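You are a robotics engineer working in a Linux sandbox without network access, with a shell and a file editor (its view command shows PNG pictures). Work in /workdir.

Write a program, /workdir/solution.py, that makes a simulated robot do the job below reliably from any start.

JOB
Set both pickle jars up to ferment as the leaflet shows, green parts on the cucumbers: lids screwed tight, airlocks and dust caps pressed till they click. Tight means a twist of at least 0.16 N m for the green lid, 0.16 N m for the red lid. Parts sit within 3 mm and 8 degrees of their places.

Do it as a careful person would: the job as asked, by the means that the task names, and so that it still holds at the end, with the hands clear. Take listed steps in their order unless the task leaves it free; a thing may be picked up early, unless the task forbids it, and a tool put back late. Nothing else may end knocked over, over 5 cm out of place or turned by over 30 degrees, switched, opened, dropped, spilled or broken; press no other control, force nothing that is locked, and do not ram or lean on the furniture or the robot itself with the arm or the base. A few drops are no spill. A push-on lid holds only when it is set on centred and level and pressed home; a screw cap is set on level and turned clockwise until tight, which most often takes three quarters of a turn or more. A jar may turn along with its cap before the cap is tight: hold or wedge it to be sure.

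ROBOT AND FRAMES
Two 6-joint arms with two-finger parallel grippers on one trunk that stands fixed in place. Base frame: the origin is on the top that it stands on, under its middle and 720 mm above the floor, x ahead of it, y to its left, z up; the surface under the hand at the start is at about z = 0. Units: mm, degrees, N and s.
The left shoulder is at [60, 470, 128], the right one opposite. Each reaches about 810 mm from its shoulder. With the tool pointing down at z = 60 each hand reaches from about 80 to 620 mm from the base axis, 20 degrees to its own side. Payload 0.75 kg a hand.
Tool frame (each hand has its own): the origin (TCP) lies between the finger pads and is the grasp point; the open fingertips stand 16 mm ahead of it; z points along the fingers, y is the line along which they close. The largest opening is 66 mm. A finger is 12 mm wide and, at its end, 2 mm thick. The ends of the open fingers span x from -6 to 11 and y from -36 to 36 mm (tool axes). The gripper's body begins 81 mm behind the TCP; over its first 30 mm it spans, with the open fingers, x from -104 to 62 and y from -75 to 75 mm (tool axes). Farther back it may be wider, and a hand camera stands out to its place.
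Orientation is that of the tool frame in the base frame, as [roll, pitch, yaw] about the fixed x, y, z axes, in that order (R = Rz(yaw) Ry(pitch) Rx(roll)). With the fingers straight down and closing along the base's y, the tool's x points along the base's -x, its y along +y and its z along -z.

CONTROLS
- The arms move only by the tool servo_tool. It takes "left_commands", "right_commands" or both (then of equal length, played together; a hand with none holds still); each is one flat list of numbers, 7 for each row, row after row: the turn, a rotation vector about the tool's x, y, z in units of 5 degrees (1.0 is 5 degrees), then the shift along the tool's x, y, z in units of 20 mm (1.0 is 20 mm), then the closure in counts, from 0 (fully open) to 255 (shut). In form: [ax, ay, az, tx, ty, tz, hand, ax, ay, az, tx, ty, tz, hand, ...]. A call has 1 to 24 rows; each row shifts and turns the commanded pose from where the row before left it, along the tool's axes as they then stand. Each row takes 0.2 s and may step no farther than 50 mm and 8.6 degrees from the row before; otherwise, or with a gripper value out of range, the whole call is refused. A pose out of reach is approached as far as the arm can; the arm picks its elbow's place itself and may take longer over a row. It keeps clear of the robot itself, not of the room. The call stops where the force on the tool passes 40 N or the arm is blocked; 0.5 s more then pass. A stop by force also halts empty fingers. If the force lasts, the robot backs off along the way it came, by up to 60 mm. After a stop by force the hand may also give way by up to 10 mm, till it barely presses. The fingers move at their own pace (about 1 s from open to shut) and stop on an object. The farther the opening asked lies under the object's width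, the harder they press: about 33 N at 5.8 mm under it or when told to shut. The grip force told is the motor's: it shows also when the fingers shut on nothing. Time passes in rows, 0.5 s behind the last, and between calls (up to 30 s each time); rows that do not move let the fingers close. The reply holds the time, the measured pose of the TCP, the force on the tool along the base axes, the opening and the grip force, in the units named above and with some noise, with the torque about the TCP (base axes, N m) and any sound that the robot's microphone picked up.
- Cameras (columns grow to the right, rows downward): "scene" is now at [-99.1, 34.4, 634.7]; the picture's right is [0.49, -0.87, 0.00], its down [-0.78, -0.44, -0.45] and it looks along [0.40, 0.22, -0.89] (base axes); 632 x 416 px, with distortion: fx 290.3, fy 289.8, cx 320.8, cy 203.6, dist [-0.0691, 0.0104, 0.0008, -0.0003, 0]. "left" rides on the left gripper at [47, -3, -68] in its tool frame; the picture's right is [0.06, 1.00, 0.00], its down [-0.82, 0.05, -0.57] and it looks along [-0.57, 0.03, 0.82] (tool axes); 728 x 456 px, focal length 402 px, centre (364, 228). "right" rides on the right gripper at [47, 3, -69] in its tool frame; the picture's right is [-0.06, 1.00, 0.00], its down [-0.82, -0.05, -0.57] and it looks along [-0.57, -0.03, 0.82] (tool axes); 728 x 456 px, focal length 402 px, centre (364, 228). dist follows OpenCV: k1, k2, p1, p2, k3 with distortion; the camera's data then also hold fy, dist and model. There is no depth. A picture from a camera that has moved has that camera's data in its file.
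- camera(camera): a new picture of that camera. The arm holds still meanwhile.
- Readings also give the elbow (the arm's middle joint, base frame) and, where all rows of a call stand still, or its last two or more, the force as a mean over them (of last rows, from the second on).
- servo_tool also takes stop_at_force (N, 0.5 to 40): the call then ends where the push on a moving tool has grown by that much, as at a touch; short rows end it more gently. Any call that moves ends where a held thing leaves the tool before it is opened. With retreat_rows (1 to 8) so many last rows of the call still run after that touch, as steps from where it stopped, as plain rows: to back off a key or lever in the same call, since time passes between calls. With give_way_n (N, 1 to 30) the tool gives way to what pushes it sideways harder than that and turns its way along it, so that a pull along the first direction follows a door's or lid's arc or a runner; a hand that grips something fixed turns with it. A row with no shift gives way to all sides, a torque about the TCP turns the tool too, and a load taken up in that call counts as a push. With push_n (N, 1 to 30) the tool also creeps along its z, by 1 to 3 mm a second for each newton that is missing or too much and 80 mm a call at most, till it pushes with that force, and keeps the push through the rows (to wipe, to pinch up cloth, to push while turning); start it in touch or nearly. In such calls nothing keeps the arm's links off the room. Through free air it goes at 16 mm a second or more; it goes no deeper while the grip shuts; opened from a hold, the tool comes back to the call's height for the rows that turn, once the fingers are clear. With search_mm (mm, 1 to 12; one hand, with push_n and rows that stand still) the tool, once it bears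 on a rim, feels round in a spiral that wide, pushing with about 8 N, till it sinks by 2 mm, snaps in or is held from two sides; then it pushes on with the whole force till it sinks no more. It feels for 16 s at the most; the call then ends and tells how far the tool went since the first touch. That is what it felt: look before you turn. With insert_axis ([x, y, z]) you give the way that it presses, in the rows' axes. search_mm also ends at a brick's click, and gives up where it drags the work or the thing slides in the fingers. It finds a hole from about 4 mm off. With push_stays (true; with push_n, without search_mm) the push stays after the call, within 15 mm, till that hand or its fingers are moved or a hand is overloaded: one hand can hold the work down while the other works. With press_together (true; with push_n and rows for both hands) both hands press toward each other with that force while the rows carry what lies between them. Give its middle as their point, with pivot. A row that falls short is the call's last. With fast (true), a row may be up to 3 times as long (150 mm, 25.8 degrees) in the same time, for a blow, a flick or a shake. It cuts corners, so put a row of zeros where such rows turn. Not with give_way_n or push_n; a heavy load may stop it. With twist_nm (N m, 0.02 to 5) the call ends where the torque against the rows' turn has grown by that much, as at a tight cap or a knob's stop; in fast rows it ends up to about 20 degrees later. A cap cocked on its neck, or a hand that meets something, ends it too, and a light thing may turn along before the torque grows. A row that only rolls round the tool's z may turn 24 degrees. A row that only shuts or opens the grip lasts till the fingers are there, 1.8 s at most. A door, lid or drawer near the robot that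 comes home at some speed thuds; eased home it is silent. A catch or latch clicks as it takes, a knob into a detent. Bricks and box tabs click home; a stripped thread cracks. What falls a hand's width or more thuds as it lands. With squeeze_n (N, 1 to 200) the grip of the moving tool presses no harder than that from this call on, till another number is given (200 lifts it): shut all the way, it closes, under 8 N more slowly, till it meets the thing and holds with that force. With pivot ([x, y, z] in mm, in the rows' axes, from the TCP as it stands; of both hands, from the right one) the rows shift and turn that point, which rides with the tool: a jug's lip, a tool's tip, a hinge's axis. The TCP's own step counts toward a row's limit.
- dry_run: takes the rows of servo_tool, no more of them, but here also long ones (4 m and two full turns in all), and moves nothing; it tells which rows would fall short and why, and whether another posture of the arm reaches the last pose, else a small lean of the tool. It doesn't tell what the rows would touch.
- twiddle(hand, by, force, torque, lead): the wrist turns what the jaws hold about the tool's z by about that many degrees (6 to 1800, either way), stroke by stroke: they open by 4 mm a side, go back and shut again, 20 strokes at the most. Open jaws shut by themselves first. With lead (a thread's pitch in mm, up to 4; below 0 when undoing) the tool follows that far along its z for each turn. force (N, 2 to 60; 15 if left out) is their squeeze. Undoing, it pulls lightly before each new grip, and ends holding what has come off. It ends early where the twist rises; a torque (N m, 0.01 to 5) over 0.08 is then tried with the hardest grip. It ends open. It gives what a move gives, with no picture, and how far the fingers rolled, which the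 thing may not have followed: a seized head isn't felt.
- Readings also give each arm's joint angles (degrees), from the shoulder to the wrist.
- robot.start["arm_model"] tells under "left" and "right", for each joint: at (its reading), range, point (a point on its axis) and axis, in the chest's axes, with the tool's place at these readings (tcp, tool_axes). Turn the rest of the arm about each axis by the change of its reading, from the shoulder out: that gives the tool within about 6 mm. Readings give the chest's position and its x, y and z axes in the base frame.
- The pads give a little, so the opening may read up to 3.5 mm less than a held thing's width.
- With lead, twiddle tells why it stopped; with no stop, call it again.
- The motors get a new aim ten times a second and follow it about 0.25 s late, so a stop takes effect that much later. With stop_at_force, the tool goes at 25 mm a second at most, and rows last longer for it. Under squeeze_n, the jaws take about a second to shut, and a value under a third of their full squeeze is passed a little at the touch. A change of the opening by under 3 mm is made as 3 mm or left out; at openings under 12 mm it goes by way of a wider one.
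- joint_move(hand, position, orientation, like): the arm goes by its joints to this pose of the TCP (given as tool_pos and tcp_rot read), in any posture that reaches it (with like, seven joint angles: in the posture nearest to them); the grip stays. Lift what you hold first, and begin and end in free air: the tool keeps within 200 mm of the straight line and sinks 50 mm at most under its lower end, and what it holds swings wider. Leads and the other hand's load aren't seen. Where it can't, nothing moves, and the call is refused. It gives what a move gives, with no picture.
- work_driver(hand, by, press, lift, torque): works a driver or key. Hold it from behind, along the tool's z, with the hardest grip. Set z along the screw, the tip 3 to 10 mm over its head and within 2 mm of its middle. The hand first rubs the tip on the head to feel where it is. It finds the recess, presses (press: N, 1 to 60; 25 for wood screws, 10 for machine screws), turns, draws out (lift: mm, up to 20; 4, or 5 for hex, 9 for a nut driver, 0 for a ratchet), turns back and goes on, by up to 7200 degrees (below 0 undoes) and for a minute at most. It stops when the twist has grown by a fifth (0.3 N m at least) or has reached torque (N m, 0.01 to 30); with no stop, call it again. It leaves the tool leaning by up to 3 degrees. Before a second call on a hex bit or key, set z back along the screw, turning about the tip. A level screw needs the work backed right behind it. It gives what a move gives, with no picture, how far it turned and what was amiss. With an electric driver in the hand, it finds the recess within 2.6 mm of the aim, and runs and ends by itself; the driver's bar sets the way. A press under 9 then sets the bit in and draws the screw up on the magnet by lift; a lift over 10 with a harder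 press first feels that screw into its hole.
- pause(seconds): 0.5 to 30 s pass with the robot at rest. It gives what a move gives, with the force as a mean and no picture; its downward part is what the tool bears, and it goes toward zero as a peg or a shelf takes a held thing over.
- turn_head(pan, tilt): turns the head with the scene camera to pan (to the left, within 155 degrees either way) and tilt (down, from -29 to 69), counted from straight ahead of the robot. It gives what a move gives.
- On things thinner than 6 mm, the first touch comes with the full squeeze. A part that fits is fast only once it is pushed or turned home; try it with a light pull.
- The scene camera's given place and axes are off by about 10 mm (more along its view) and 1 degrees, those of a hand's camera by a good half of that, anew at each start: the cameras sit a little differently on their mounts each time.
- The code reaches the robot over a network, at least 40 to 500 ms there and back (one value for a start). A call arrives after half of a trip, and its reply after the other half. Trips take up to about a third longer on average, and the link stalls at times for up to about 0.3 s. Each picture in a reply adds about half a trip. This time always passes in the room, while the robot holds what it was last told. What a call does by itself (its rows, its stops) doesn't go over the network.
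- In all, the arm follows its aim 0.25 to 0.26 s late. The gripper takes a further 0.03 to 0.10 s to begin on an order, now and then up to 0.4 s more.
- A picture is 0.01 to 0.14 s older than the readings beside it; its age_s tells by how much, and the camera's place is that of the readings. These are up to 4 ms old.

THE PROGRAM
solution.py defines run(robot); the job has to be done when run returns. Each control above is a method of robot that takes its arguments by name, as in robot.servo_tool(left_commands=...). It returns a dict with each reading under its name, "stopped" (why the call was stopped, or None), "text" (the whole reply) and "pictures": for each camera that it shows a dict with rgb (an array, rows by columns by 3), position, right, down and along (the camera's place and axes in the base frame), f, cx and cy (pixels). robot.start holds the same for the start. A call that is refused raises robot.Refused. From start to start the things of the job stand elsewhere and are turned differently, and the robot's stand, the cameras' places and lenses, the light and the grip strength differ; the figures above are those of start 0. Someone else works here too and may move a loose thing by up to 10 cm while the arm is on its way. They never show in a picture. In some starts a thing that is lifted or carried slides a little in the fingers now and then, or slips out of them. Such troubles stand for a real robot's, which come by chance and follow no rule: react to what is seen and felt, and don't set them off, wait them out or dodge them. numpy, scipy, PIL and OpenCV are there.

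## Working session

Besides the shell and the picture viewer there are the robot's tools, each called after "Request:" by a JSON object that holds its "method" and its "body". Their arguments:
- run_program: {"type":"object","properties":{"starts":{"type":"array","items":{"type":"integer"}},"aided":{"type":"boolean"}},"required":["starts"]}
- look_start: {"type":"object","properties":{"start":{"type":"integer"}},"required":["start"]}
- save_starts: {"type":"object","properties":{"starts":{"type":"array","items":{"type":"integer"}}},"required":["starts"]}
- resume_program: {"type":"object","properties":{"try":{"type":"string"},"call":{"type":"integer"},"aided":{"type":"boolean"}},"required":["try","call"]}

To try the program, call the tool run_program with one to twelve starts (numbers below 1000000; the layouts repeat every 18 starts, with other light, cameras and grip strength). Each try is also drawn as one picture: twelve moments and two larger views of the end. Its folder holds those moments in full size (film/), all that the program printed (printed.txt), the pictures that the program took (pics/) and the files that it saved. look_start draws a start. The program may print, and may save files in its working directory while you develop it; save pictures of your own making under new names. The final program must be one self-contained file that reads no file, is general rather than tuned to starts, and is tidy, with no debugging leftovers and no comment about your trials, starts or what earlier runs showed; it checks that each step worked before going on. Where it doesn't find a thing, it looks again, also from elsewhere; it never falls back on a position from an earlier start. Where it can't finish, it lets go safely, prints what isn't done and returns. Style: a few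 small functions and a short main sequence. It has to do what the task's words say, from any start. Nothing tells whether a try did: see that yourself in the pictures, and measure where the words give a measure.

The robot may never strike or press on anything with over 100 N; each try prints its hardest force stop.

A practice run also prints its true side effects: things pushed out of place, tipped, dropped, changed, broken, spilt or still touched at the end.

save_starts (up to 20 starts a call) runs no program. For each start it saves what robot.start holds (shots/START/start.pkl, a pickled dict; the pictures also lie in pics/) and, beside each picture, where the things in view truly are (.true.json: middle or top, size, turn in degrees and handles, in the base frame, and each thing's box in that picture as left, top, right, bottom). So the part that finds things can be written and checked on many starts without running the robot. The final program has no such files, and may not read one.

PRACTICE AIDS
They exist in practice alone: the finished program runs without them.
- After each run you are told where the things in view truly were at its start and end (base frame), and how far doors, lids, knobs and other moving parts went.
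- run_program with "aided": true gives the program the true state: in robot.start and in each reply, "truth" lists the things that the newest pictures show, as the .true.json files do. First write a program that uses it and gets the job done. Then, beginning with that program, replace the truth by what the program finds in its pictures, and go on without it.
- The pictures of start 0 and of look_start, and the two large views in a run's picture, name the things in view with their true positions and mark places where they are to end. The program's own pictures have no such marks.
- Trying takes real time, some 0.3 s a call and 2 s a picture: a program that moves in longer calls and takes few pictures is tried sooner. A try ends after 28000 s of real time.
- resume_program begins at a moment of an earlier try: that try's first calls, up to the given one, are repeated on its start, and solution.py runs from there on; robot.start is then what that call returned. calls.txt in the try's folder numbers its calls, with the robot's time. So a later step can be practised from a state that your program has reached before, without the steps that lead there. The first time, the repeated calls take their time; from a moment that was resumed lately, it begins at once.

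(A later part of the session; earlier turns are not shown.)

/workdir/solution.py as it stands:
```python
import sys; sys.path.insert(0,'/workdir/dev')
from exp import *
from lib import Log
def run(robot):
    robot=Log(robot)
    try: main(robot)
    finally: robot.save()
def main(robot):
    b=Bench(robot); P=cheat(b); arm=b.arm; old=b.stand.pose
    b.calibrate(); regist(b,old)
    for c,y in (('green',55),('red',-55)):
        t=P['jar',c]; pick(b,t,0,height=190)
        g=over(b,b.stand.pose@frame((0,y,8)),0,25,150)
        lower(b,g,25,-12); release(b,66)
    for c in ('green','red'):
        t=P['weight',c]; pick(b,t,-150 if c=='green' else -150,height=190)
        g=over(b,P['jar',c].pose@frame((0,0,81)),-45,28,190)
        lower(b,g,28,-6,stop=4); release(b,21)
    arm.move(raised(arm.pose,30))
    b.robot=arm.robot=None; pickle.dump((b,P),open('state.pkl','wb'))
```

```bash
cd /workdir; ls; ls dev runs; wc -l dev/*.py solution.py
```

```text
dev
pics
runs
shots
solution.py
start0
dev:
__pycache__
a1.py
a2.py
a3.py
a4.py
a5.py
a6.py
a7.py
core.py
dbg.py
exp.py
lib.py
mont.py
vis.py

runs:
002_start1
003_start0
004_start0
004_start1
004_start2
005_start0
006_start1
007_start2
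008_start2
009_start1
   17 dev/a1.py
   13 dev/a2.py
   30 dev/a3.py
   25 dev/a4.py
   30 dev/a5.py
   37 dev/a6.py
    9 dev/a7.py
  501 dev/core.py
   43 dev/dbg.py
   53 dev/exp.py
   47 dev/lib.py
   13 dev/mont.py
  138 dev/vis.py
   20 solution.py
  976 total
```

```bash
cd /workdir; cat dev/core.py
```

```text
import cv2
import numpy as np
from numpy.linalg import inv, norm
from scipy.spatial.transform import Rotation

# ---------------------------------------------------------------- geometry (mm, degrees, 4 x 4 poses)

def frame(shift=(0, 0, 0), turn=(0, 0, 0)):
    pose = np.eye(4)
    pose[:3, :3] = cv2.Rodrigues(np.radians(np.array(turn, float)))[0]
    pose[:3, 3] = shift
    return pose


def nudge(x):
    return frame(x[:3], x[3:6])


def from_axes(origin, axes):
    return frame(origin, Rotation.from_matrix(np.transpose(axes)).as_rotvec(degrees=True))


def turn_of(pose):
    return Rotation.from_matrix(pose[:3, :3]).as_rotvec(degrees=True)


def gap(goal, pose):
    """The shift and turn, along the base axes, that lead from pose to goal."""
    return np.r_[goal[:3, 3] - pose[:3, 3], turn_of(goal @ inv(pose))]


def carry(pose, points):
    return np.asarray(points) @ pose[:3, :3].T + pose[:3, 3]


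def raised(pose, height):
    return frame((0, 0, height)) @ pose


def pointing(at, heading, lean=0, roll=0):
    """The tool at a point, fingers down and leaning toward the heading that its camera looks along."""
    return frame(at, (0, 0, heading)) @ frame(turn=(0, 180 - lean, 0)) @ frame(turn=(roll, 0, 0))


# ---------------------------------------------------------------- shapes: edge rows are point, tangent, near side only

def line(a, b, count):
    along = np.subtract(b, a)
    points = a + np.linspace(0.05, 0.95, count)[:, None] * along
    return np.c_[points, np.tile(along / norm(along), (count, 1)), np.zeros(count)]


def rim(z, half, corner=None, count=60, near=False, y=0):
    """A level rectangle with round corners; without a corner radius, a circle."""
    half = np.broadcast_to(half, 2)
    corner = half[0] if corner is None else corner
    angle = np.radians(np.arange(0.5, 361))
    outward = np.c_[np.cos(angle), np.sin(angle)]
    path = np.sign(outward) * (half - corner) + corner * outward
    length = np.r_[0, np.cumsum(norm(np.diff(path, axis=0), axis=1))]
    at = (np.arange(count) + 0.5) * length[-1] / count
    x1, y1, x2, y2 = (np.interp(at + ahead, length, path[:, k]) for ahead in (0, 0.01) for k in (0, 1))
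    step, flat = np.hypot(x2 - x1, y2 - y1), np.zeros(count)
    return np.c_[x1, y1 + y, flat + z, (x2 - x1) / step, (y2 - y1) / step, flat, flat + near]


BOARD_TOP, STAND_TOP, POCKET_Y, POCKET_FLOOR = 12, 30, 55, 8
EDGES = dict(
    board=np.r_[rim(0, (110, 355), 0.1, 260)],
    stand=np.r_[rim(STAND_TOP, (46, 100), 0.1, 120), rim(0, (46, 100), 0.1, 60, True),
                rim(STAND_TOP, 30.45, 0.1, y=POCKET_Y), rim(STAND_TOP, 30.45, 0.1, y=-POCKET_Y)],
    jar=np.r_[rim(105.5, 25.5), rim(105.5, 22.5), rim(81, 26.2, 10.4, 80), rim(65, 29.2, 11.5, 80, True),
              rim(49.5, 29.1, 11.5, 80, True)],
    weight=np.r_[rim(10, 19.9), rim(0.5, 20, near=True), rim(22.3, 6.8, count=24)],
    lid=np.r_[rim(17, 29.25, count=90), rim(23, 10, count=40), rim(0, 29.2, near=True)],
    airlock=np.r_[rim(78, 17), rim(78, 13.9), rim(32, 17.1, near=True), rim(28, 17, near=True)],
    float=np.r_[rim(34.3, 10.7), rim(0.5, 10.8, count=40, near=True)],
    cap=np.r_[rim(11.4, 20.3, count=80), rim(0.3, 20.4, near=True)])
# Cylinders (radius, foot, top): those whose sides show as edges, and those that a part fills.
WALLS = dict(airlock=[(17, 32, 78)], float=[(10.9, 1, 33)])
BULK = dict(board=[], stand=[(56, 0, STAND_TOP, y) for y in (-65, 0, 65)], jar=[(35, 0, 89), (25.5, 89, 105.5)], weight=[(20, 0, 10), (7, 10, 23)],
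            lid=[(29.3, 0, 17), (10, 17, 23)], airlock=[(8.3, 0, 28), (17, 28, 78)], float=[(11, 0, 34.3)],
            cap=[(20.4, 0, 11.4)])
# One finger's outline as the hand camera sees it: tool x, distance from its pad's plane, tool z.
FINGER_EDGES = [((7, -0.06, 14.63), (-1, -0.12, 14.45), 12), ((-1.83, 0.16, 12), (-18.86, 4.95, -35), 30),
                ((9.15, 2.96, 13), (14.24, 13.74, -12), 30)]
FINGER_SHADOW = [(-22.5, 6, -45), (-1, 0, 14.5), (8.7, 0, 14.7), (8.8, 2.3, 14.7), (17.5, 21, -29), (19, 110, -29),
                 (-22.5, 110, -45)]


def finger_points(points, side, opening):
    return (np.array(points) + (0, opening / 2, 0)) * (1, side, 1)


def finger_edges(opening):
    return np.concatenate([line(*finger_points((a, b), side, opening), count)
                           for a, b, count in FINGER_EDGES for side in (-1, 1)])


def blocked(points, eye, cylinder, margin):
    """Which of the points an upright cylinder at the origin hides from the eye."""
    radius, foot, top, y = (*cylinder, 0)[:4]
    ray, points = eye - points, points - (0, y, 0)
    ends = (np.array([[foot - margin], [top + margin]]) - points[:, 2]) / (ray[:, 2] + 1e-9)
    first, last = np.maximum(ends.min(0), 0), np.minimum(ends.max(0), 1)
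    nearest = np.clip(-(points[:, :2] * ray[:, :2]).sum(1) / ((ray[:, :2] ** 2).sum(1) + 1e-9), first, last)
    return (first < last) & (norm(points[:, :2] + nearest[:, None] * ray[:, :2], axis=1) < radius + margin)


class Thing:
    def __init__(self, kind, colour="", pose=None):
        self.kind, self.colour, self.pose = kind, colour, pose
        self.name = f"{colour} {kind}".strip()

    def edges(self, eye, others=(), pose=None):
        """Its edges that can be seen from the eye, in its own frame."""
        pose = self.pose if pose is None else pose
        own_eye = carry(inv(pose), eye)
        edges = EDGES[self.kind]
        facing = np.cross(own_eye - edges[:, :3], edges[:, 3:6])[:, 2]
        edges = edges[(edges[:, 6] == 0) | (facing > 0.05 * abs(own_eye[2]))]
        for radius, foot, top in WALLS.get(self.kind, ()):
            if norm(own_eye[:2]) > 1.3 * radius:
                for side in (-1, 1):
                    angle = np.arctan2(own_eye[1], own_eye[0]) + side * np.arccos(radius / norm(own_eye[:2]))
                    x, y = radius * np.cos(angle), radius * np.sin(angle)
                    edges = np.r_[edges, line((x, y, foot), (x, y, top), 16)]
        if self.kind in ("weight", "lid"):
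            edges = edges[~blocked(edges[:, :3], own_eye, BULK[self.kind][1], -0.4)]
        for other in others:
            if other is not self and other.pose is not None and (other.kind != "stand" or self.kind == "board"):
                for cylinder in BULK[other.kind]:
                    points = carry(inv(other.pose) @ pose, edges[:, :3])
                    edges = edges[~blocked(points, carry(inv(other.pose), eye), cylinder, 1)]
        return edges


# ---------------------------------------------------------------- pictures

class Picture:
    def __init__(self, data):
        self.rgb = data["rgb"]
        self.image = cv2.GaussianBlur(self.rgb.astype(np.float32), (0, 0), 0.8)
        self.pose = from_axes(data["position"], [data["right"], data["down"], data["along"]])
        self.focal = np.array([data["f"], data.get("fy", data["f"])])
        self.centre = np.array([data["cx"], data["cy"]]) - 0.5
        self.radial = data.get("dist", (0, 0))[:2]
        self.free = np.zeros(self.rgb.shape[:2], np.uint8)
        self.free[2:-2, 2:-2] = 1

    def pixels(self, points):
        """Where points, given in the camera's frame, show."""
        flat = np.clip(points[..., :2] / np.maximum(points[..., 2:], 1), -1.8, 1.8)
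        square = (flat ** 2).sum(-1, keepdims=True)
        return self.centre + self.focal * flat * (1 + square * (self.radial[0] + square * self.radial[1]))

    def sample(self, image, pixels):
        maps = pixels.astype(np.float32).reshape(len(pixels), -1, 2)
        values = cv2.remap(image, maps, None, cv2.INTER_LINEAR)
        return values.reshape(pixels.shape[:-1] + image.shape[2:])

    def mask_fingers(self, mount, opening):
        for side in (-1, 1):
            points = carry(inv(mount), finger_points(FINGER_SHADOW, side, opening))
            corners = (self.centre + self.focal * points[:, :2] / points[:, 2:]).astype(np.int32)
            cv2.fillPoly(self.free, [corners], 0)
            cv2.polylines(self.free, [corners], True, 0, 9)

    def project(self, edges, view):
        """Pixels and picture normals of edges; view is their frame in the camera's."""
        at = self.pixels(carry(view, edges[:, :3]))
        along = self.pixels(carry(view, edges[:, :3] + 0.1 * edges[:, 3:6])) - at
        return at, along[:, ::-1] * (1, -1) / (norm(along, axis=1, keepdims=True) + 1e-9)

    def snap(self, edges, view, reach):
        """The picture's edges within reach (pixels) of these: their pixels, normals and weights."""
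        at, normal = self.project(edges, view)
        steps = np.arange(-reach - 1, reach + 1.1, 0.5)
        spots = at[:, None] + steps[:, None] * normal[:, None]
        along = 1.5 * normal[:, None, ::-1] * (1, -1)
        colour = sum(self.sample(self.image, spots + k * along) for k in (-1, 0, 1)) / 3
        slope = norm(colour[:, 2:] - colour[:, :-2], axis=2)
        before, here, after, steps = slope[:, :-2], slope[:, 1:-1], slope[:, 2:], steps[2:-2]
        merit = ((here > before) & (here >= after)) * np.minimum(here, 25) * np.exp(-1.4 * (steps / reach) ** 2)
        merit *= self.sample(self.free, spots[:, 2:-2])
        best = np.arange(len(at)), merit.argmax(1)
        shift = steps[best[1]] + 0.25 * (before - after)[best] / np.minimum((before - 2 * here + after)[best], -1e-6)
        weight = np.clip((here[best] - 2.5) / 7, 0, 1) * (merit[best] > 0) * self.sample(self.free, at)
        return at + shift[:, None] * normal, normal, weight

    def support(self, edges, views, slack):
        """For each view, how well the picture shows an edge within slack (pixels) of each of these, 0 to 1."""
        smooth = cv2.GaussianBlur(self.image, (0, 0), 0.5 * slack)
        points = np.einsum("vij,nj->vni", views[:, :3], np.c_[edges[:, :3], np.ones(len(edges))])
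        at = self.pixels(points)
        along = self.pixels(points + 0.1 * np.einsum("vij,nj->vni", views[:, :3, :3], edges[:, 3:6])) - at
        along *= slack / (norm(along, axis=2, keepdims=True) + 1e-9)
        across, along = (norm(self.sample(smooth, at + d) - self.sample(smooth, at - d), axis=2)
                         for d in (along[..., ::-1] * (1, -1), along))
        free = self.sample(cv2.erode(self.free, np.ones((2 * int(slack) + 3,) * 2)), at)
        return np.maximum(across - along, 0) / (across + 15) * free


def fit(sights, views_of, spread, reaches=(6, 4, 3, 2, 2), start=0):
    """Finds the numbers x, zero but for their spread, at which views_of(x) lays the edges of each
    (picture, edges) sight on the picture's own. Gives them and, for each sight, the share of edges that match."""
    spread = np.array(spread, float)
    x = np.zeros(len(spread)) + start
    used = [k for k, (_, edges) in enumerate(sights) if len(edges)]

    def misses(numbers):
        views = views_of(numbers)
        return np.concatenate([((sights[k][0].pixels(carry(views[k], sights[k][1][:, :3])) - at) * normal).sum(1)
                               for k, (at, normal, _) in zip(used, snaps)])

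    for reach in reaches if used else ():
        views = views_of(x)
        snaps = [sights[k][0].snap(sights[k][1], views[k], reach) for k in used]
        miss, step = misses(x), np.zeros(len(x))
        slopes = np.stack([(misses(x + 1e-3 * unit) - miss) / 1e-3 for unit in np.eye(len(x))], 1)
        for _ in range(5):
            weight = np.concatenate([snap[2] for snap in snaps]) / (1 + (4 * (miss + slopes @ step) / reach) ** 2) ** 2
            step = -np.linalg.solve(slopes.T @ (slopes * weight[:, None]) + np.diag(spread ** -2),
                                    slopes.T @ (weight * miss) + x / spread ** 2)
        x = x + step
    return x, [matched(picture, edges, view) for (picture, edges), view in zip(sights, views_of(x))]


def matched(picture, edges, view):
    if not len(edges):
        return 0
    at = picture.project(edges, view)[0]
    found, _, weight = picture.snap(edges, view, 2)
    return ((weight > 0.05) & (norm(found - at, axis=1) < 1)).sum() / max(picture.sample(picture.free, at).sum(), 25)


def grid(*axes):
    return np.stack(np.meshgrid(*axes, indexing="ij"), -1).reshape(-1, len(axes))


def span(half, step):
    return np.arange(-half, half + step / 2, step)


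# ---------------------------------------------------------------- the arm

class Failed(Exception):
    """A step that did not work."""


class Arm:
    """The left arm. Poses are true ones: the readings, corrected by what its camera has found out."""
    JOINTS = [0, 1, 3, 4, 5, 6]
    STIFFNESS = np.array([6, 6, 4.5, 2.2, 2.2, 1])     # N m per degree of lag
    # Degrees by which each joint trails its aim when it turns back or forth, and the shoulder's more per metre of reach.
    LAG = np.array([[-0.15, 0.34, -0.9, -0.1, -0.2, -0.2], [0.12, 0.74, -0.1, 0.18, 0.15, 0.15]])
    SAG = np.array([[0, -4.8, 0, 0, 0, 0], [0, -2.4, 0, 0, 0, 0]])
    REACH = 596     # from the shoulder to the wrist

    def __init__(self, robot):
        self.robot = robot
        model, chest = robot.start["arm_model"]["left"], np.array(robot.start["chest position"])
        self.home, self.limits, points, axes = (np.array(model[key])[self.JOINTS] for key in ("at", "range", "point", "axis"))
        self.points, self.axes = points + chest, axes / norm(axes, axis=1, keepdims=True)
        self.home_tool = from_axes(model["tcp"] + chest, model["tool_axes"])
        self.shoulder, self.wrist = self.points[1], carry(inv(self.home_tool), self.points[4])
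        self.offsets, self.drift, self.extra_lag = np.zeros(6), np.eye(4), np.zeros((2, 6))
        self.closure, self.sounds = 0, []
        self.read(robot.start)
        self.read_mount = inv(self.chain(self.angles)[0]) @ Picture(robot.start["pictures"]["left"]).pose
        self.mount = self.read_mount
        self.anchor()

    def chain(self, angles):
        """The tool's pose at these joint angles, and its change for a degree of each."""
        pose, points, axes = np.eye(4), [], []
        for point, axis, angle in zip(self.points, self.axes, angles - self.home):
            points.append(carry(pose, point))
            axes.append(pose[:3, :3] @ axis)
            pose = pose @ frame(point, axis * angle) @ frame(-point)
        pose = pose @ self.home_tool
        return pose, np.c_[np.radians(np.cross(axes, pose[:3, 3] - points)), axes].T

    def solve(self, pose, angles):
        """Joint angles near the given ones that bring the tool to the pose."""
        for _ in range(40):
            now, slopes = self.chain(angles)
            step = np.linalg.lstsq(slopes, gap(pose, now), rcond=None)[0]
            angles = angles + step / max(1, abs(step).max() / 25)
            if abs(step).max() < 1e-3:
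                return angles
        raise Failed("a pose is out of reach")

    def read(self, reply):
        self.reply = reply
        turn = Rotation.from_euler("xyz", reply["left_tcp_rot"], degrees=True).as_rotvec(degrees=True)
        self.angles = self.solve(frame(reply["left_tool_pos"], turn), np.array(reply["left_joint angles"])[self.JOINTS])
        self.opening = reply["left_width"]
        self.force = np.array(reply.get("left_mean force", reply["left_ft_force"]))
        self.torque = np.array(reply["left_ft_torque"])
        extra = [l for l in reply["text"].split("\n") if not l.startswith(("left_", "right_", "chest", "head pan", "time_s", "left joints allow"))]
        if extra: log('      TEXT', extra, [k for k in reply if not k.startswith(("left_", "right_", "chest", "head pan", "time_s"))])

    def anchor(self):
        """Makes the commanded pose a known one; for free air."""
        self.aim = self.angles + self.lags().mean(0)
        pose = self.chain(self.aim)[0]
        self.read(self.robot.joint_move(
            hand="left", position=pose[:3, 3].tolist(), like=np.insert(self.aim, 2, 0).tolist(),
            orientation=Rotation.from_matrix(pose[:3, :3]).as_euler("xyz", degrees=True).tolist()))

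    @property
    def pose(self):
        return self.drift @ self.chain(self.angles + self.offsets)[0]

    def angles_for(self, pose):
        return self.solve(inv(self.drift) @ pose, self.angles + self.offsets) - self.offsets

    def lags(self, angles=None):
        pose = self.chain(self.angles if angles is None else angles)[0]
        return self.LAG + self.SAG * norm((carry(pose, self.wrist) - self.shoulder)[:2]) / 1000 + self.extra_lag

    def headroom(self, pose):
        """How far the tool could rise from this pose; below zero where it is out of reach."""
        x, y, z = carry(pose, self.wrist) - self.shoulder
        room = self.REACH ** 2 - x * x - y * y
        return np.sign(room) * np.sqrt(abs(room)) - z

    def send(self, aims, pace=30, rest=0, **options):
        """Takes the commanded pose through those of these joint angles, on straight lines at pace mm a row."""
        rows = []
        for aim in aims:
            start, end = self.chain(self.aim)[0], self.chain(aim)[0]
            turn, shift = turn_of(inv(start) @ end), end[:3, 3] - start[:3, 3]
            count = int(max(norm(shift) / pace, norm(turn) / (20 if norm(turn[:2]) < 1e-3 else 8))) + 1
            rows += [[*turn / count / 5, *shift @ (start @ frame(turn=turn * k / count))[:3, :3] / count / 20, self.closure]
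                     for k in range(count)]
            self.aim = aim
        rows += [[0] * 6 + [self.closure]] * rest
        for first in range(0, len(rows), 24):
            self.read(self.robot.servo_tool(left_commands=np.ravel(rows[first:first + 24]).tolist(), **options))
            if self.reply["stopped"]:
                self.aim = self.angles + self.lags().mean(0)
                raise Failed(self.reply["stopped"])

    def move(self, goal, pace=30, learn=True, rest=0):
        """Moves toward the goal, aiming past it by what friction and weight hold each joint back."""
        before, wanted = self.angles, self.angles_for(goal)
        way, lags = wanted - before, self.lags(wanted)
        self.send([wanted + np.where(abs(way) < 0.05, np.clip(self.aim - before, *lags), lags[(way > 0) * 1, range(6)])], pace, rest)
        if learn and abs(way).max() < 12:
            signs, surplus = np.array([[-1], [1]]), self.aim - self.angles - lags
            self.extra_lag += 0.6 * surplus * ((signs * (self.angles - before) > 0.12) | (signs * surplus > 0))

    def settle(self, goal, within=0.6, tip=(0, 0, 0)):
        """Moves until the tip, a point in the tool's frame, is over its place."""
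        for tries in range(9):
            miss = gap(goal @ frame(tip), self.pose @ frame(tip))
            if norm(miss[:2]) < within * (1 + tries / 10) and abs(miss[2]) < 2.5 * within and norm(miss[3:]) < 0.3 + within:
                break
            self.move(goal, 10)
        log('   settle', tries, miss.round(2), self.extra_lag.round(2).tolist())

    def travel(self, goal, height):
        """Goes up to the height, as far as the arm reaches, across, and down to the goal."""
        start, aims, angles = self.pose, [], self.angles + self.offsets
        way = gap(goal, start)
        level = max(height, goal[2, 3])
        poses = []
        for part in np.linspace(0, 1, int(max(norm(way[:2]) / 35, norm(way[3:]) / 7.5)) + 2):
            pose = frame(start[:3, 3] + part * way[:3], part * way[3:]) @ frame(turn=turn_of(start))
            poses.append(raised(pose, min(max(level, start[2, 3] * (1 - part)) - pose[2, 3], self.headroom(pose))))
        for pose in poses:
            angles = self.solve(pose, angles)
            aims.append(angles - self.offsets + self.lags(angles).mean(0))
        self.send(aims, 40)
        self.move(goal)

    def press(self, goal, force, pace=2):
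        """Holds the tool at the goal and pushes straight down with that force."""
        wanted = self.angles_for(goal)
        drop = self.chain(wanted)[1][2]
        lags = self.lags(wanted)
        lag = np.where(abs(drop) > 1, lags[(drop < 0) * 1, range(6)], np.clip(self.aim - self.angles, *lags))
        self.send([wanted + lag - force * np.degrees(drop) / 1000 / self.STIFFNESS], pace, rest=3)

    def grip(self, opening, **options):
        self.closure = round(255 * (1 - opening / 66))
        self.send([], rest=2, **options)

    def picture(self):
        picture = Picture(self.robot.camera(camera="left")["pictures"]["left"])
        self.angles = picture.angles = self.solve(picture.pose @ inv(self.read_mount), self.angles)
        picture.pose = self.pose @ self.mount
        return picture


# ---------------------------------------------------------------- looking

class Bench:
    """What is known of the things, and the ways to find out more."""

    def __init__(self, robot):
        self.robot, self.arm = robot, Arm(robot)
        self.board, self.stand = Thing("board"), Thing("stand")
        self.parts, self.placed, self.held, self.in_hand = [], [], None, None

    @property
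    def things(self):
        return [self.stand] + self.parts

    def calibrate(self):
        """Finds the joints' offsets and the camera's mount from pictures of the stand, the board and the fingers."""
        arm, fixed, sights = self.arm, [self.stand, self.board], []
        bearing = np.degrees(np.arctan2(*(self.stand.pose[:2, 3] - arm.shoulder[:2])[::-1]))
        guesses, pictures, x = [thing.pose for thing in fixed], [], np.zeros(18)

        def state(x):
            arm.offsets, arm.mount = np.r_[0, x[:5]], mount @ nudge(x[5:11])
            for thing, guess, (dx, dy, turn) in zip(fixed, guesses, x[11:17].reshape(2, 3)):
                thing.pose = guess @ frame((dx, dy, x[17]), (0, 0, turn))

        def views_of(x):
            state(x)
            eyes = [arm.chain(picture.angles + arm.offsets)[0] @ arm.mount @ nudge(slack)
                    for picture, slack in zip(pictures, x[18:].reshape(-1, 6))]
            return [inv(arm.mount)] + [inv(eye) @ thing.pose for eye in eyes for thing in fixed]

        for heading, lean, roll, height in CALIBRATION_VIEWS:
            camera = pointing((0, 0, 0), bearing + heading, lean, roll) @ arm.mount
            ray = camera[:3, :3] @ (0, -0.3, 1)
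            eye = carry(self.stand.pose, (0, 0, STAND_TOP)) + ray * height / ray[2]
            arm.move(frame(eye - camera[:3, 3]) @ camera @ inv(arm.mount), 40)
            if not pictures:
                sights.append(self.find_fingers())
                mount = arm.mount
            pictures.append(arm.picture())
            picture = pictures[-1]
            picture.mask_fingers(arm.mount, arm.opening)
            new = [(picture, thing.edges(eye, self.things)) for thing in fixed]
            wide = 8 if len(pictures) < 3 else 3
            slacks = [frame((0, 0, z), turn) for *turn, z in grid(span(wide, 0.5), span(wide, 0.5), span(6, 1.5), span(10, 10))]
            score = sum(picture.support(edges[::4], inv(picture.pose @ slacks) @ thing.pose, 3).sum(1)
                        for thing, (_, edges) in zip(fixed, new))
            seen = picture.pose @ slacks[score.argmax()]
            fine, match = fit(new, lambda x: [inv(seen @ nudge(x)) @ thing.pose for thing in fixed], [10] * 3 + [3] * 3, (8, 6, 4, 3))
            sights += new
            spread = [1, 1, 3, 3, 3] + [1] * 3 + [0.5] * 3 + [20, 20, 3] * 2 + [0.5] + ([0.4] * 3 + [0.07] * 3) * len(pictures)
            x, match2 = fit(sights, views_of, spread, (5, 8, 5, 3, 2), np.r_[x, gap(inv(picture.pose) @ seen @ nudge(fine), np.eye(4))])
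            log('calib', np.round(match, 2), x[:18].round(2), np.round(match2, 2))
        log('slacks', x[18:].reshape(-1, 6).round(2))
        state(x)
        return pictures

    def find_fingers(self):
        arm, picture, edges = self.arm, self.arm.picture(), finger_edges(self.arm.opening)
        trials = np.array([inv(arm.mount @ frame(shift)) for shift in grid(span(18, 1), span(18, 1), span(18, 3))])
        view = trials[picture.support(edges, trials, 5).mean(1).argmax()]
        x, match = fit([(picture, edges)], lambda x: [nudge(x) @ view], [4] * 3 + [1] * 3, (12, 8, 5, 3, 2))
        arm.mount = inv(nudge(x) @ view)
        log('mount', gap(inv(arm.read_mount) @ arm.mount, np.eye(4)).round(2), match)
        return picture, edges

    def look(self):
        """A picture from the hand, its pose put right by the things that stand still."""
        arm = self.arm
        arm.drift = np.eye(4)
        picture, tool = arm.picture(), arm.pose
        picture.mask_fingers(arm.mount, arm.opening)
        if self.held:
            self.held.pose = tool @ self.in_hand
        fixed = [self.stand, self.board]
        sights = [(picture, thing.edges(picture.pose[:3, 3], self.things)) for thing in fixed]
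        x, match = fit(sights, lambda x: [inv(tool @ nudge(x) @ arm.mount) @ thing.pose for thing in fixed],
                       [0.7] * 3 + [0.15] * 3, (5, 4, 3, 2, 2))
        arm.drift = tool @ nudge(x) @ inv(tool)
        picture.pose = arm.pose @ arm.mount
        if self.held:
            self.held.pose = arm.pose @ self.in_hand
        log('   look', x.round(2), np.round(match, 2))
        return picture

    def measure(self, thing, picture, search, spread):
        """Corrects a thing's pose by a picture: trials over search (rows of shift and turn), then a fit."""
        eye, view = picture.pose[:3, 3], inv(picture.pose) @ thing.pose
        if len(search):
            trials = np.array([view @ nudge(x) for x in search])
            view = trials[picture.support(thing.edges(eye), trials, 2).mean(1).argmax()]
        edges = thing.edges(eye, [p for p in self.parts if p is self.held], picture.pose @ view)
        x, (match,) = fit([(picture, edges)], lambda x: [view @ nudge(x)], spread)
        old, thing.pose = thing.pose, picture.pose @ view @ nudge(x)
        log('   measure', thing.name, gap(thing.pose, old).round(2), round(match, 2))
        return match


CALIBRATION_VIEWS = [(30, 0, 0, 320), (-50, 10, 8, 290), (-50, -12, -8, 260), (40, 15, -8, 250), (100, -10, 8, 280), (40, -14, 8, 230)]


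def log(*a):
    with open('dbg.txt', 'a') as f:
        print(*a, file=f)
```

```bash
cd /workdir; cat dev/exp.py; cat dev/dbg.py; cat dev/lib.py; cat solution.py
```

```text
from dbg import *
GRIP=dict(jar=(84,58),weight=(27.5,14),lid=(18.5,58.6),airlock=(72,34),float=(44,21.8),cap=(17.5,40.8))
XY=[(x,y,0,0,0,0) for x,y in grid(span(6,1),span(6,1))]
def pick(b,t,head,lean=0,height=170):
    arm=b.arm; z,w=GRIP[t.kind]; log('PICK',t.name)
    def grasp(): 
        tip=carry(t.pose,(0,0,z-12))
        return pointing(tip,head,lean)@frame((0,0,-12))
    arm.travel(raised(grasp(),50),height)
    for h in (50,):
        pic=b.look(); b.measure(t,pic,XY,[2,2,0.5,0.01,0.01,3 if t.kind=='jar' else 0.01])
    arm.settle(raised(grasp(),30),1.5)
    arm.move(grasp(),10); arm.settle(grasp(),0.7)
    arm.grip(0); log('  gripped',arm.opening,arm.reply['left_grip_force'],arm.force,gap(grasp(),arm.pose))
    b.held,b.in_hand=t,inv(arm.pose)@t.pose
    arm.move(raised(grasp(),35),8); log('  lifted',arm.opening,arm.force)
    inhand(b)
def inhand(b,tag='held'):
    t=b.held; pic=b.look()
    b.measure(t,pic,[],[2,2,2,2,2,2 if t.kind=='jar' else 0.01]); b.in_hand=inv(b.arm.pose)@t.pose
    log('   in hand',b.in_hand[:3,3].round(2),'axis',np.degrees(b.in_hand[:3,2]).round(2))
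    show(b,pic,[t,b.stand]+b.placed,t.name+tag); return pic
def goal_for(b,target,head):
    t=b.held
    g=target@inv(b.in_hand)
    if t.kind!='jar':
        now=np.degrees(np.arctan2(-g[1,0],-g[0,0])); g=target@frame(turn=(0,0,head-now))@inv(b.in_hand)
    return g
def over(b,target,head,h,height):
    arm=b.arm
    arm.travel(raised(goal_for(b,target,head),h+12),height); inhand(b,'over')
    arm.move(raised(goal_for(b,target,head),h+3),8); arm.settle(raised(goal_for(b,target,head),h+3),0.8,b.in_hand[:3,3]); inhand(b,'near')
    g=goal_for(b,target,head); arm.settle(raised(g,h),0.5,b.in_hand[:3,3])
    return g
def lower(b,g,h,end,step=2.5,stop=6):
    arm=b.arm; arm.send([],rest=3); f0=arm.force; log('  lower from',h,f0)
    while h>end:
        h-=step
        arm.move(raised(g,h),3,learn=False,rest=2)
        tip=frame(b.in_hand[:3,3]) if b.held else np.eye(4)
        m=gap(arm.pose@tip,g@tip); log('    h',h,'at',m.round(1),'F',(arm.force-f0).round(1),arm.opening)
        if (arm.force-f0)[2]>stop: break
    return m[2],f0
def release(b,opening,up=45):
    arm=b.arm; t=b.held
    t.pose=arm.pose@b.in_hand; g=arm.pose
    arm.grip(opening); b.held=None; 
    if t not in b.placed: b.placed.append(t)
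    arm.move(raised(g,up),8,learn=False); arm.grip(66)
    check(b,t)
def check(b,t):
    pic=b.look(); b.measure(t,pic,[(x,y,z,0,0,0) for x,y,z in grid(span(3,1),span(3,1),span(6,1.5))],[2,2,2,0.5,0.5,3 if t.kind=='jar' else 0.01]); own(b,t)
    show(b,pic,[t,b.stand],t.name+'done'); truth(b,dict(cap='dust cap').get(t.kind,t.kind),'left')
import numpy as np, cv2, pickle
from core import *
np.set_printoptions(suppress=True, linewidth=200, precision=2)
NAMES={'cucumber jar':('jar','green'),'onion jar':('jar','red'),'green lid':('lid','green'),'red lid':('lid','red'),'green airlock':('airlock','green'),'red airlock':('airlock','red'),'green dust cap':('cap','green'),'red dust cap':('cap','red')}
LAYOUT={('jar','green'):(320,365),('jar','red'):(320,5),('weight','green'):(225,255),('weight','red'):(225,115),('lid','green'):(226,345),('lid','red'):(226,25),('airlock','green'):(295,460),('airlock','red'):(295,-90),('float','green'):(220,503),('float','red'):(220,-133),('cap','green'):(220,433),('cap','red'):(220,-63)}
def cheat(b):
    b.board.pose=frame((300,185,12)); b.stand.pose=frame((330,185,12))
    b.parts=[Thing(k,c,frame((*p,13 if k=='airlock' else 12))) for (k,c),p in LAYOUT.items()]
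    return {(p.kind,p.colour):p for p in b.parts}
def draw(pic, things, sc=1, others=()):
    im=pic.rgb[...,::-1].copy(); im[pic.free==0]//=2
    im=cv2.resize(im,None,fx=sc,fy=sc,interpolation=cv2.INTER_CUBIC)
    for t in things:
        if t.pose is None: continue
        E=t.edges(pic.pose[:3,3],others)
        if not len(E): continue
        for u in pic.project(E,inv(pic.pose)@t.pose)[0]:
            if abs(u).max()<1500: cv2.circle(im,tuple(np.round(((u+0.5)*sc-0.5)*16).astype(int)),12,(255,0,255) if t.kind in('stand','board') else (255,60,0),-1,cv2.LINE_AA,4)
    return im
cnt=[0]
def show(b,pic,things,tag=''):
    cnt[0]+=1
    im=draw(pic,things,1)
    cv2.imwrite(f'ov{cnt[0]:03d}_{tag}.jpg'.replace(' ','_'),im)
def truth(b,name):
    r=b.robot.camera(camera='scene')
    tr=r.get('truth'); 
    if tr is None: return
    tr=tr['things'] if isinstance(tr,dict) else tr
    for t in tr:
        if name in t['name']: print('   TRUTH',{k:v for k,v in t.items() if k not in('box','size')})
def truth(b,name,cam='scene'):
    r=b.robot.camera(camera=cam)
    tr=r.get('truth'); 
    if tr is None: return
    tr=tr['things'] if isinstance(tr,dict) else tr
    for t in tr:
        if name in t['name'] and (abs(t['centre'][0]-330)<60): log('   TRUTH',{k:v for k,v in t.items() if k not in('box','size')})
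def own(b,t):
    m=frame((330,185,12))@inv(b.stand.pose)@t.pose
    log('   BELIEF',t.name,m[:3,3].round(1),turn_of(m).round(1))
def regist(b,old):
    for p in b.parts: p.pose=b.stand.pose@inv(old)@p.pose
import numpy as np, pickle, cv2
from scipy.spatial.transform import Rotation as Rot

def pose(r, hand):
    return np.array(r[hand+'_tool_pos'], float), Rot.from_euler('xyz', r[hand+'_tcp_rot'], degrees=True).as_matrix()

def down(yaw=0, pitch=0, roll=0):
    return Rot.from_euler('ZYX', [yaw, -pitch, roll], degrees=True).as_matrix() @ np.diag([-1., 1, -1])

class Log:
    def __init__(s, robot):
        s.robot = robot; s.log = [dict(call='start', kw={}, r=robot.start, meta={})]; s.start = robot.start; s.Refused = robot.Refused; s.meta = {}
    def __getattr__(s, name):
        def f(**kw):
            r = getattr(s.robot, name)(**kw)
            s.log.append(dict(call=name, kw=kw, r=r, meta=dict(s.meta)))
            return r
        return f
    def save(s):
        pickle.dump(s.log, open('log.pkl', 'wb'))

class Arm:
    def __init__(s, robot, hand):
        s.robot, s.hand = robot, hand
        s.r = robot.start
        s.p, s.R = pose(s.r, hand)
        s.grip = 0
        s.quiet = False
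    def go(s, p, R=None, step=30, turn=7, **kw):
        p = np.array(p, float)
        R = s.R if R is None else R
        rv = Rot.from_matrix(s.R.T @ R).as_rotvec()
        n = int(max(1, np.ceil(np.linalg.norm(p-s.p)/step), np.ceil(np.degrees(np.linalg.norm(rv))/turn)))
        rows = []
        for i in range(n):
            Ri = s.R @ Rot.from_rotvec(rv*i/n).as_matrix()
            rows.append([*np.degrees(rv)/n/5, *(Ri.T @ (p-s.p)/n/20), s.grip])
        s.robot.meta[s.hand] = (p, R)
        for i in range(0, n, 24):
            s.r = s.robot.servo_tool(**{s.hand+'_commands': [float(v) for row in rows[i:i+24] for v in row]}, **kw)
        s.p, s.R = p, R
        q, Q = pose(s.r, s.hand)
        if not s.quiet:
            print(s.hand, 'cmd', p.round(1), 'err', (q-p).round(1), np.degrees(Rot.from_matrix(Q @ R.T).as_rotvec()).round(1), s.r[s.hand+'_ft_force'], s.r[s.hand+'_width'], s.r['stopped'], s.r['time_s'])
        return s.r
    def shot(s):
        return s.robot.camera(camera=s.hand)
import sys; sys.path.insert(0,'/workdir/dev')
from exp import *
from lib import Log
def run(robot):
    robot=Log(robot)
    try: main(robot)
    finally: robot.save()
def main(robot):
    b=Bench(robot); P=cheat(b); arm=b.arm; old=b.stand.pose
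    b.calibrate(); regist(b,old)
    for c,y in (('green',55),('red',-55)):
        t=P['jar',c]; pick(b,t,0,height=190)
        g=over(b,b.stand.pose@frame((0,y,8)),0,25,150)
        lower(b,g,25,-12); release(b,66)
    for c in ('green','red'):
        t=P['weight',c]; pick(b,t,-150 if c=='green' else -150,height=190)
        g=over(b,P['jar',c].pose@frame((0,0,81)),-45,28,190)
        lower(b,g,28,-6,stop=4); release(b,21)
    arm.move(raised(arm.pose,30))
    b.robot=arm.robot=None; pickle.dump((b,P),open('state.pkl','wb'))
```

```bash
cd /workdir; sed -n 90,260p runs/009_start1/dbg.txt | cut -c1-220; tail -5 runs/009_start1/calls.txt; ls runs/009_start1
```

```text
  lifted 12.5 [ 0.6  0.1 -3.5]
   look [ 0.23  0.08  0.03 -0.    0.01  0.01] [0.57 0.16]
   measure green weight [-0.45 -0.11  1.24  0.52  1.9   0.  ] 0.75
   in hand [-0.16 -0.09 28.22] axis [  1.3    1.7  -57.26]
   look [-0.23  0.69  0.36 -0.05 -0.01 -0.07] [0.84 0.76]
   measure green weight [-0.15  0.01  0.26  1.22 -0.04 -0.  ] 0.61
   in hand [-0.03 -0.18 27.96] axis [  0.46   0.81 -57.29]
   settle 1 [-0.08 -0.56 -0.34 -0.02 -0.26 -0.07] [[-0.04, -0.06, 0.11, 0.16, 0.09, -0.16], [-0.17, -0.12, 0.02, 0.06, -0.12, -0.16]]
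   look [-0.09  0.71  0.32 -0.05  0.01 -0.07] [0.88 0.8 ]
   measure green weight [ 0.01  0.05 -0.01  0.22 -0.08 -0.  ] 0.58
   in hand [-0.01 -0.14 27.97] axis [  0.36   0.6  -57.29]
   settle 3 [ 0.18  0.48 -0.03  0.24  0.02 -0.15] [[-0.04, -0.06, 0.05, 0.16, 0.19, -0.16], [-0.07, -0.12, 0.07, -0.02, 0.01, -0.16]]
  lower from 28 [ 0.53  0.1  -2.48]
    h 25.5 at [-0.1 -0.8 25.9 -0.1 -0.  -0.3] F [-0.6  0.   3.2] 12.5
    h 23.0 at [-0.4  0.4 23.2 -0.1  0.1 -0.2] F [-0.1 -0.5  3.7] 12.5
    h 20.5 at [-0.4  0.4 21.3 -0.2  0.   0.1] F [-0.2 -0.5  3.8] 12.5
    h 18.0 at [-0.5 -0.1 18.7 -0.2  0.   0.1] F [-0.4  0.1  3.8] 12.5
    h 15.5 at [-1.1  0.2 16.   0.1  0.3  0. ] F [ 0.  -0.4  3.7] 12.5
    h 13.0 at [-0.9 -0.  12.7  0.2  0.4 -0. ] F [-0.2 -0.4  3.7] 12.5
    h 10.5 at [-0.1  0.4 10.7  0.1  0.  -0.1] F [ 2.6 -2.7  2.3] 12.5
    h 8.0 at [-0.3 -0.1  8.7 -0.1 -0.1 -0.1] F [-0.3 -0.3  3.9] 12.5
    h 5.5 at [-0.3  0.1  6.1  0.   0.  -0. ] F [-0.2 -0.4  3.8] 12.5
    h 3.0 at [-0.4  0.1  2.9  0.  -0.  -0.1] F [-0.5 -0.2  3.7] 12.5
    h 0.5 at [-0.2  0.1  1.   0.  -0.  -0.1] F [ 0.  -0.4  3.9] 12.5
    h -2.0 at [ 0.1 -0.5 -1.7 -0.  -0.1 -0. ] F [-0.3 -0.3  6.4] 12.5
   look [ 0.3   0.37 -0.44 -0.08 -0.05 -0.  ] [0.95 1.  ]
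   measure green weight [-0.87  0.46  0.83 -0.21 -0.29  0.  ] 0.83
   BELIEF green weight [330.5 239.5 102.4] [ -0.3  -0.  105.2]
   TRUTH {'name': 'pickle weight', 'centre': [331.0, 239.0, 114.0], 'yaw': 15.0, 'tilt': 0, 'foot_top_z': [102.0, 125.0]}
PICK red weight
   look [-1.04 -0.55 -0.4   0.05 -0.06 -0.03] [0.08 1.  ]
   measure red weight [-0.5  -0.42  0.39 -0.    0.    0.  ] 0.68
   settle 1 [ 0.53  0.04 -1.13 -0.02 -0.13 -0.05] [[-0.04, -0.06, 0.05, 0.14, 0.02, -0.16], [-0.07, -0.07, 0.14, -0.02, 0.01, -0.16]]
   settle 1 [0.31 0.61 0.41 0.01 0.08 0.17] [[-0.11, -0.06, 0.05, 0.18, -0.07, -0.17], [-0.07, -0.08, 0.33, 0.02, 0.01, -0.39]]
  gripped 12.6 26.7 [-0.25  0.25  3.36] [-0.52 -0.07  0.01  0.1   0.13  0.07]
  lifted 12.6 [ 0.9 -1.  -3.2]
   look [-0.73 -0.96 -0.42  0.08 -0.05 -0.07] [0.12 0.48]
   measure red weight [-0.22 -0.5   0.77  0.11  0.94  0.01] 0.73
   in hand [-0.95  0.05 26.72] axis [  0.82   0.72 -57.29]
   look [ 0.27 -0.04 -0.05 -0.05 -0.01  0.01] [0.96 0.68]
   measure red weight [-0.02 -0.05  0.01  0.62 -0.16 -0.  ] 0.61
   in hand [-0.97 -0.   26.7 ] axis [  0.49   0.16 -57.29]
   settle 1 [-0.21  0.09 -0.84  0.18 -0.04  0.06] [[0.03, -0.24, 0.29, 0.12, -0.03, -0.1], [0.02, -0.02, 0.32, 0.07, -0.16, -0.22]]
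   look [ 0.36 -0.1  -0.06 -0.04 -0.01 -0.  ] [0.96 0.76]
   measure red weight [ 0.02  0.03 -0.01  0.13 -0.06 -0.  ] 0.61
   in hand [-0.96  0.04 26.71] axis [  0.43   0.03 -57.29]
   settle 1 [ 0.2   0.05  0.24  0.12 -0.04  0.  ] [[0.03, -0.24, 0.29, 0.12, 0.06, -0.1], [0.04, 0.02, 0.24, -0.01, -0.16, -0.19]]
  lower from 28 [ 0.15 -0.21  1.15]
    h 25.5 at [-0.7  0.6 23.8  0.   0.   0. ] F [-0.1 -0.2  0.1] 12.6
    h 23.0 at [ 0.2  0.4 21.9  0.3  0.1  0. ] F [-2.8  3.3 -2. ] 12.6
    h 20.5 at [-0.1 -0.6 21.8 -0.1  0.1 -0.1] F [ 3.  -4.4 -0.7] 12.6
    h 18.0 at [-0.2 -0.3 19.9 -0.1  0.  -0.2] F [ 2.7 -3.7 -0.9] 12.6
    h 15.5 at [-0.1  0.5 15.4  0.  -0.1 -0.2] F [-0.   0.   0.2] 12.6
    h 13.0 at [-0.1  0.5 12.8  0.  -0.1 -0.2] F [-0.5  0.2  0.1] 12.6
    h 10.5 at [-0.1  0.4 10.3  0.  -0.1 -0.2] F [0.2 0.1 0. ] 12.6
    h 8.0 at [-0.1  0.6  7.5  0.  -0.1 -0.2] F [-0.1  0.3  0.1] 12.6
    h 5.5 at [-0.1  0.9  2.9  0.2  0.   0.1] F [-0.6  1.  -0.5] 12.6
    h 3.0 at [0.1 0.3 2.7 0.  0.  0.2] F [-1.   1.  -0.6] 12.6
    h 0.5 at [-0.1  0.2  0.3  0.1  0.1 -0.2] F [-0.1 -0.1  0.1] 12.6
    h -2.0 at [ 0.  -0.2 -0.7  0.  -0.  -0.2] F [-0.2 -0.1  4.4] 12.6
   look [ 0.4   0.02 -0.14 -0.03 -0.02 -0.03] [0.92 1.  ]
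   measure red weight [-0.84  1.25  0.68 -0.07 -0.17  0.  ] 0.81
   BELIEF red weight [330.4 129.3 103.1] [ -0.1   0.1 104.9]
   TRUTH {'name': 'pickle weight', 'centre': [331.0, 239.0, 114.0], 'yaw': 15.0, 'tilt': 0, 'foot_top_z': [102.0, 125.0]}
   TRUTH {'name': 'pickle weight', 'centre': [331.0, 129.0, 114.0], 'yaw': 18.0, 'tilt': 0, 'foot_top_z': [102.0, 125.0]}
151 189.3 s servo_tool
152 190.9 s servo_tool
153 191.1 s camera
154 191.3 s camera
155 192.4 s servo_tool
calls.txt
dbg.txt
film
film.png
log.pkl
ov001_green_jarheld.jpg
ov002_green_jarover.jpg
ov003_green_jarnear.jpg
ov004_green_jardone.jpg
ov005_red_jarheld.jpg
ov006_red_jarover.jpg
ov007_red_jarnear.jpg
ov008_red_jardone.jpg
ov009_green_weightheld.jpg
ov010_green_weightover.jpg
ov011_green_weightnear.jpg
ov012_green_weightdone.jpg
ov013_red_weightheld.jpg
ov014_red_weightover.jpg
ov015_red_weightnear.jpg
ov016_red_weightdone.jpg
pics
printed.txt
solution.py
state.pkl
```

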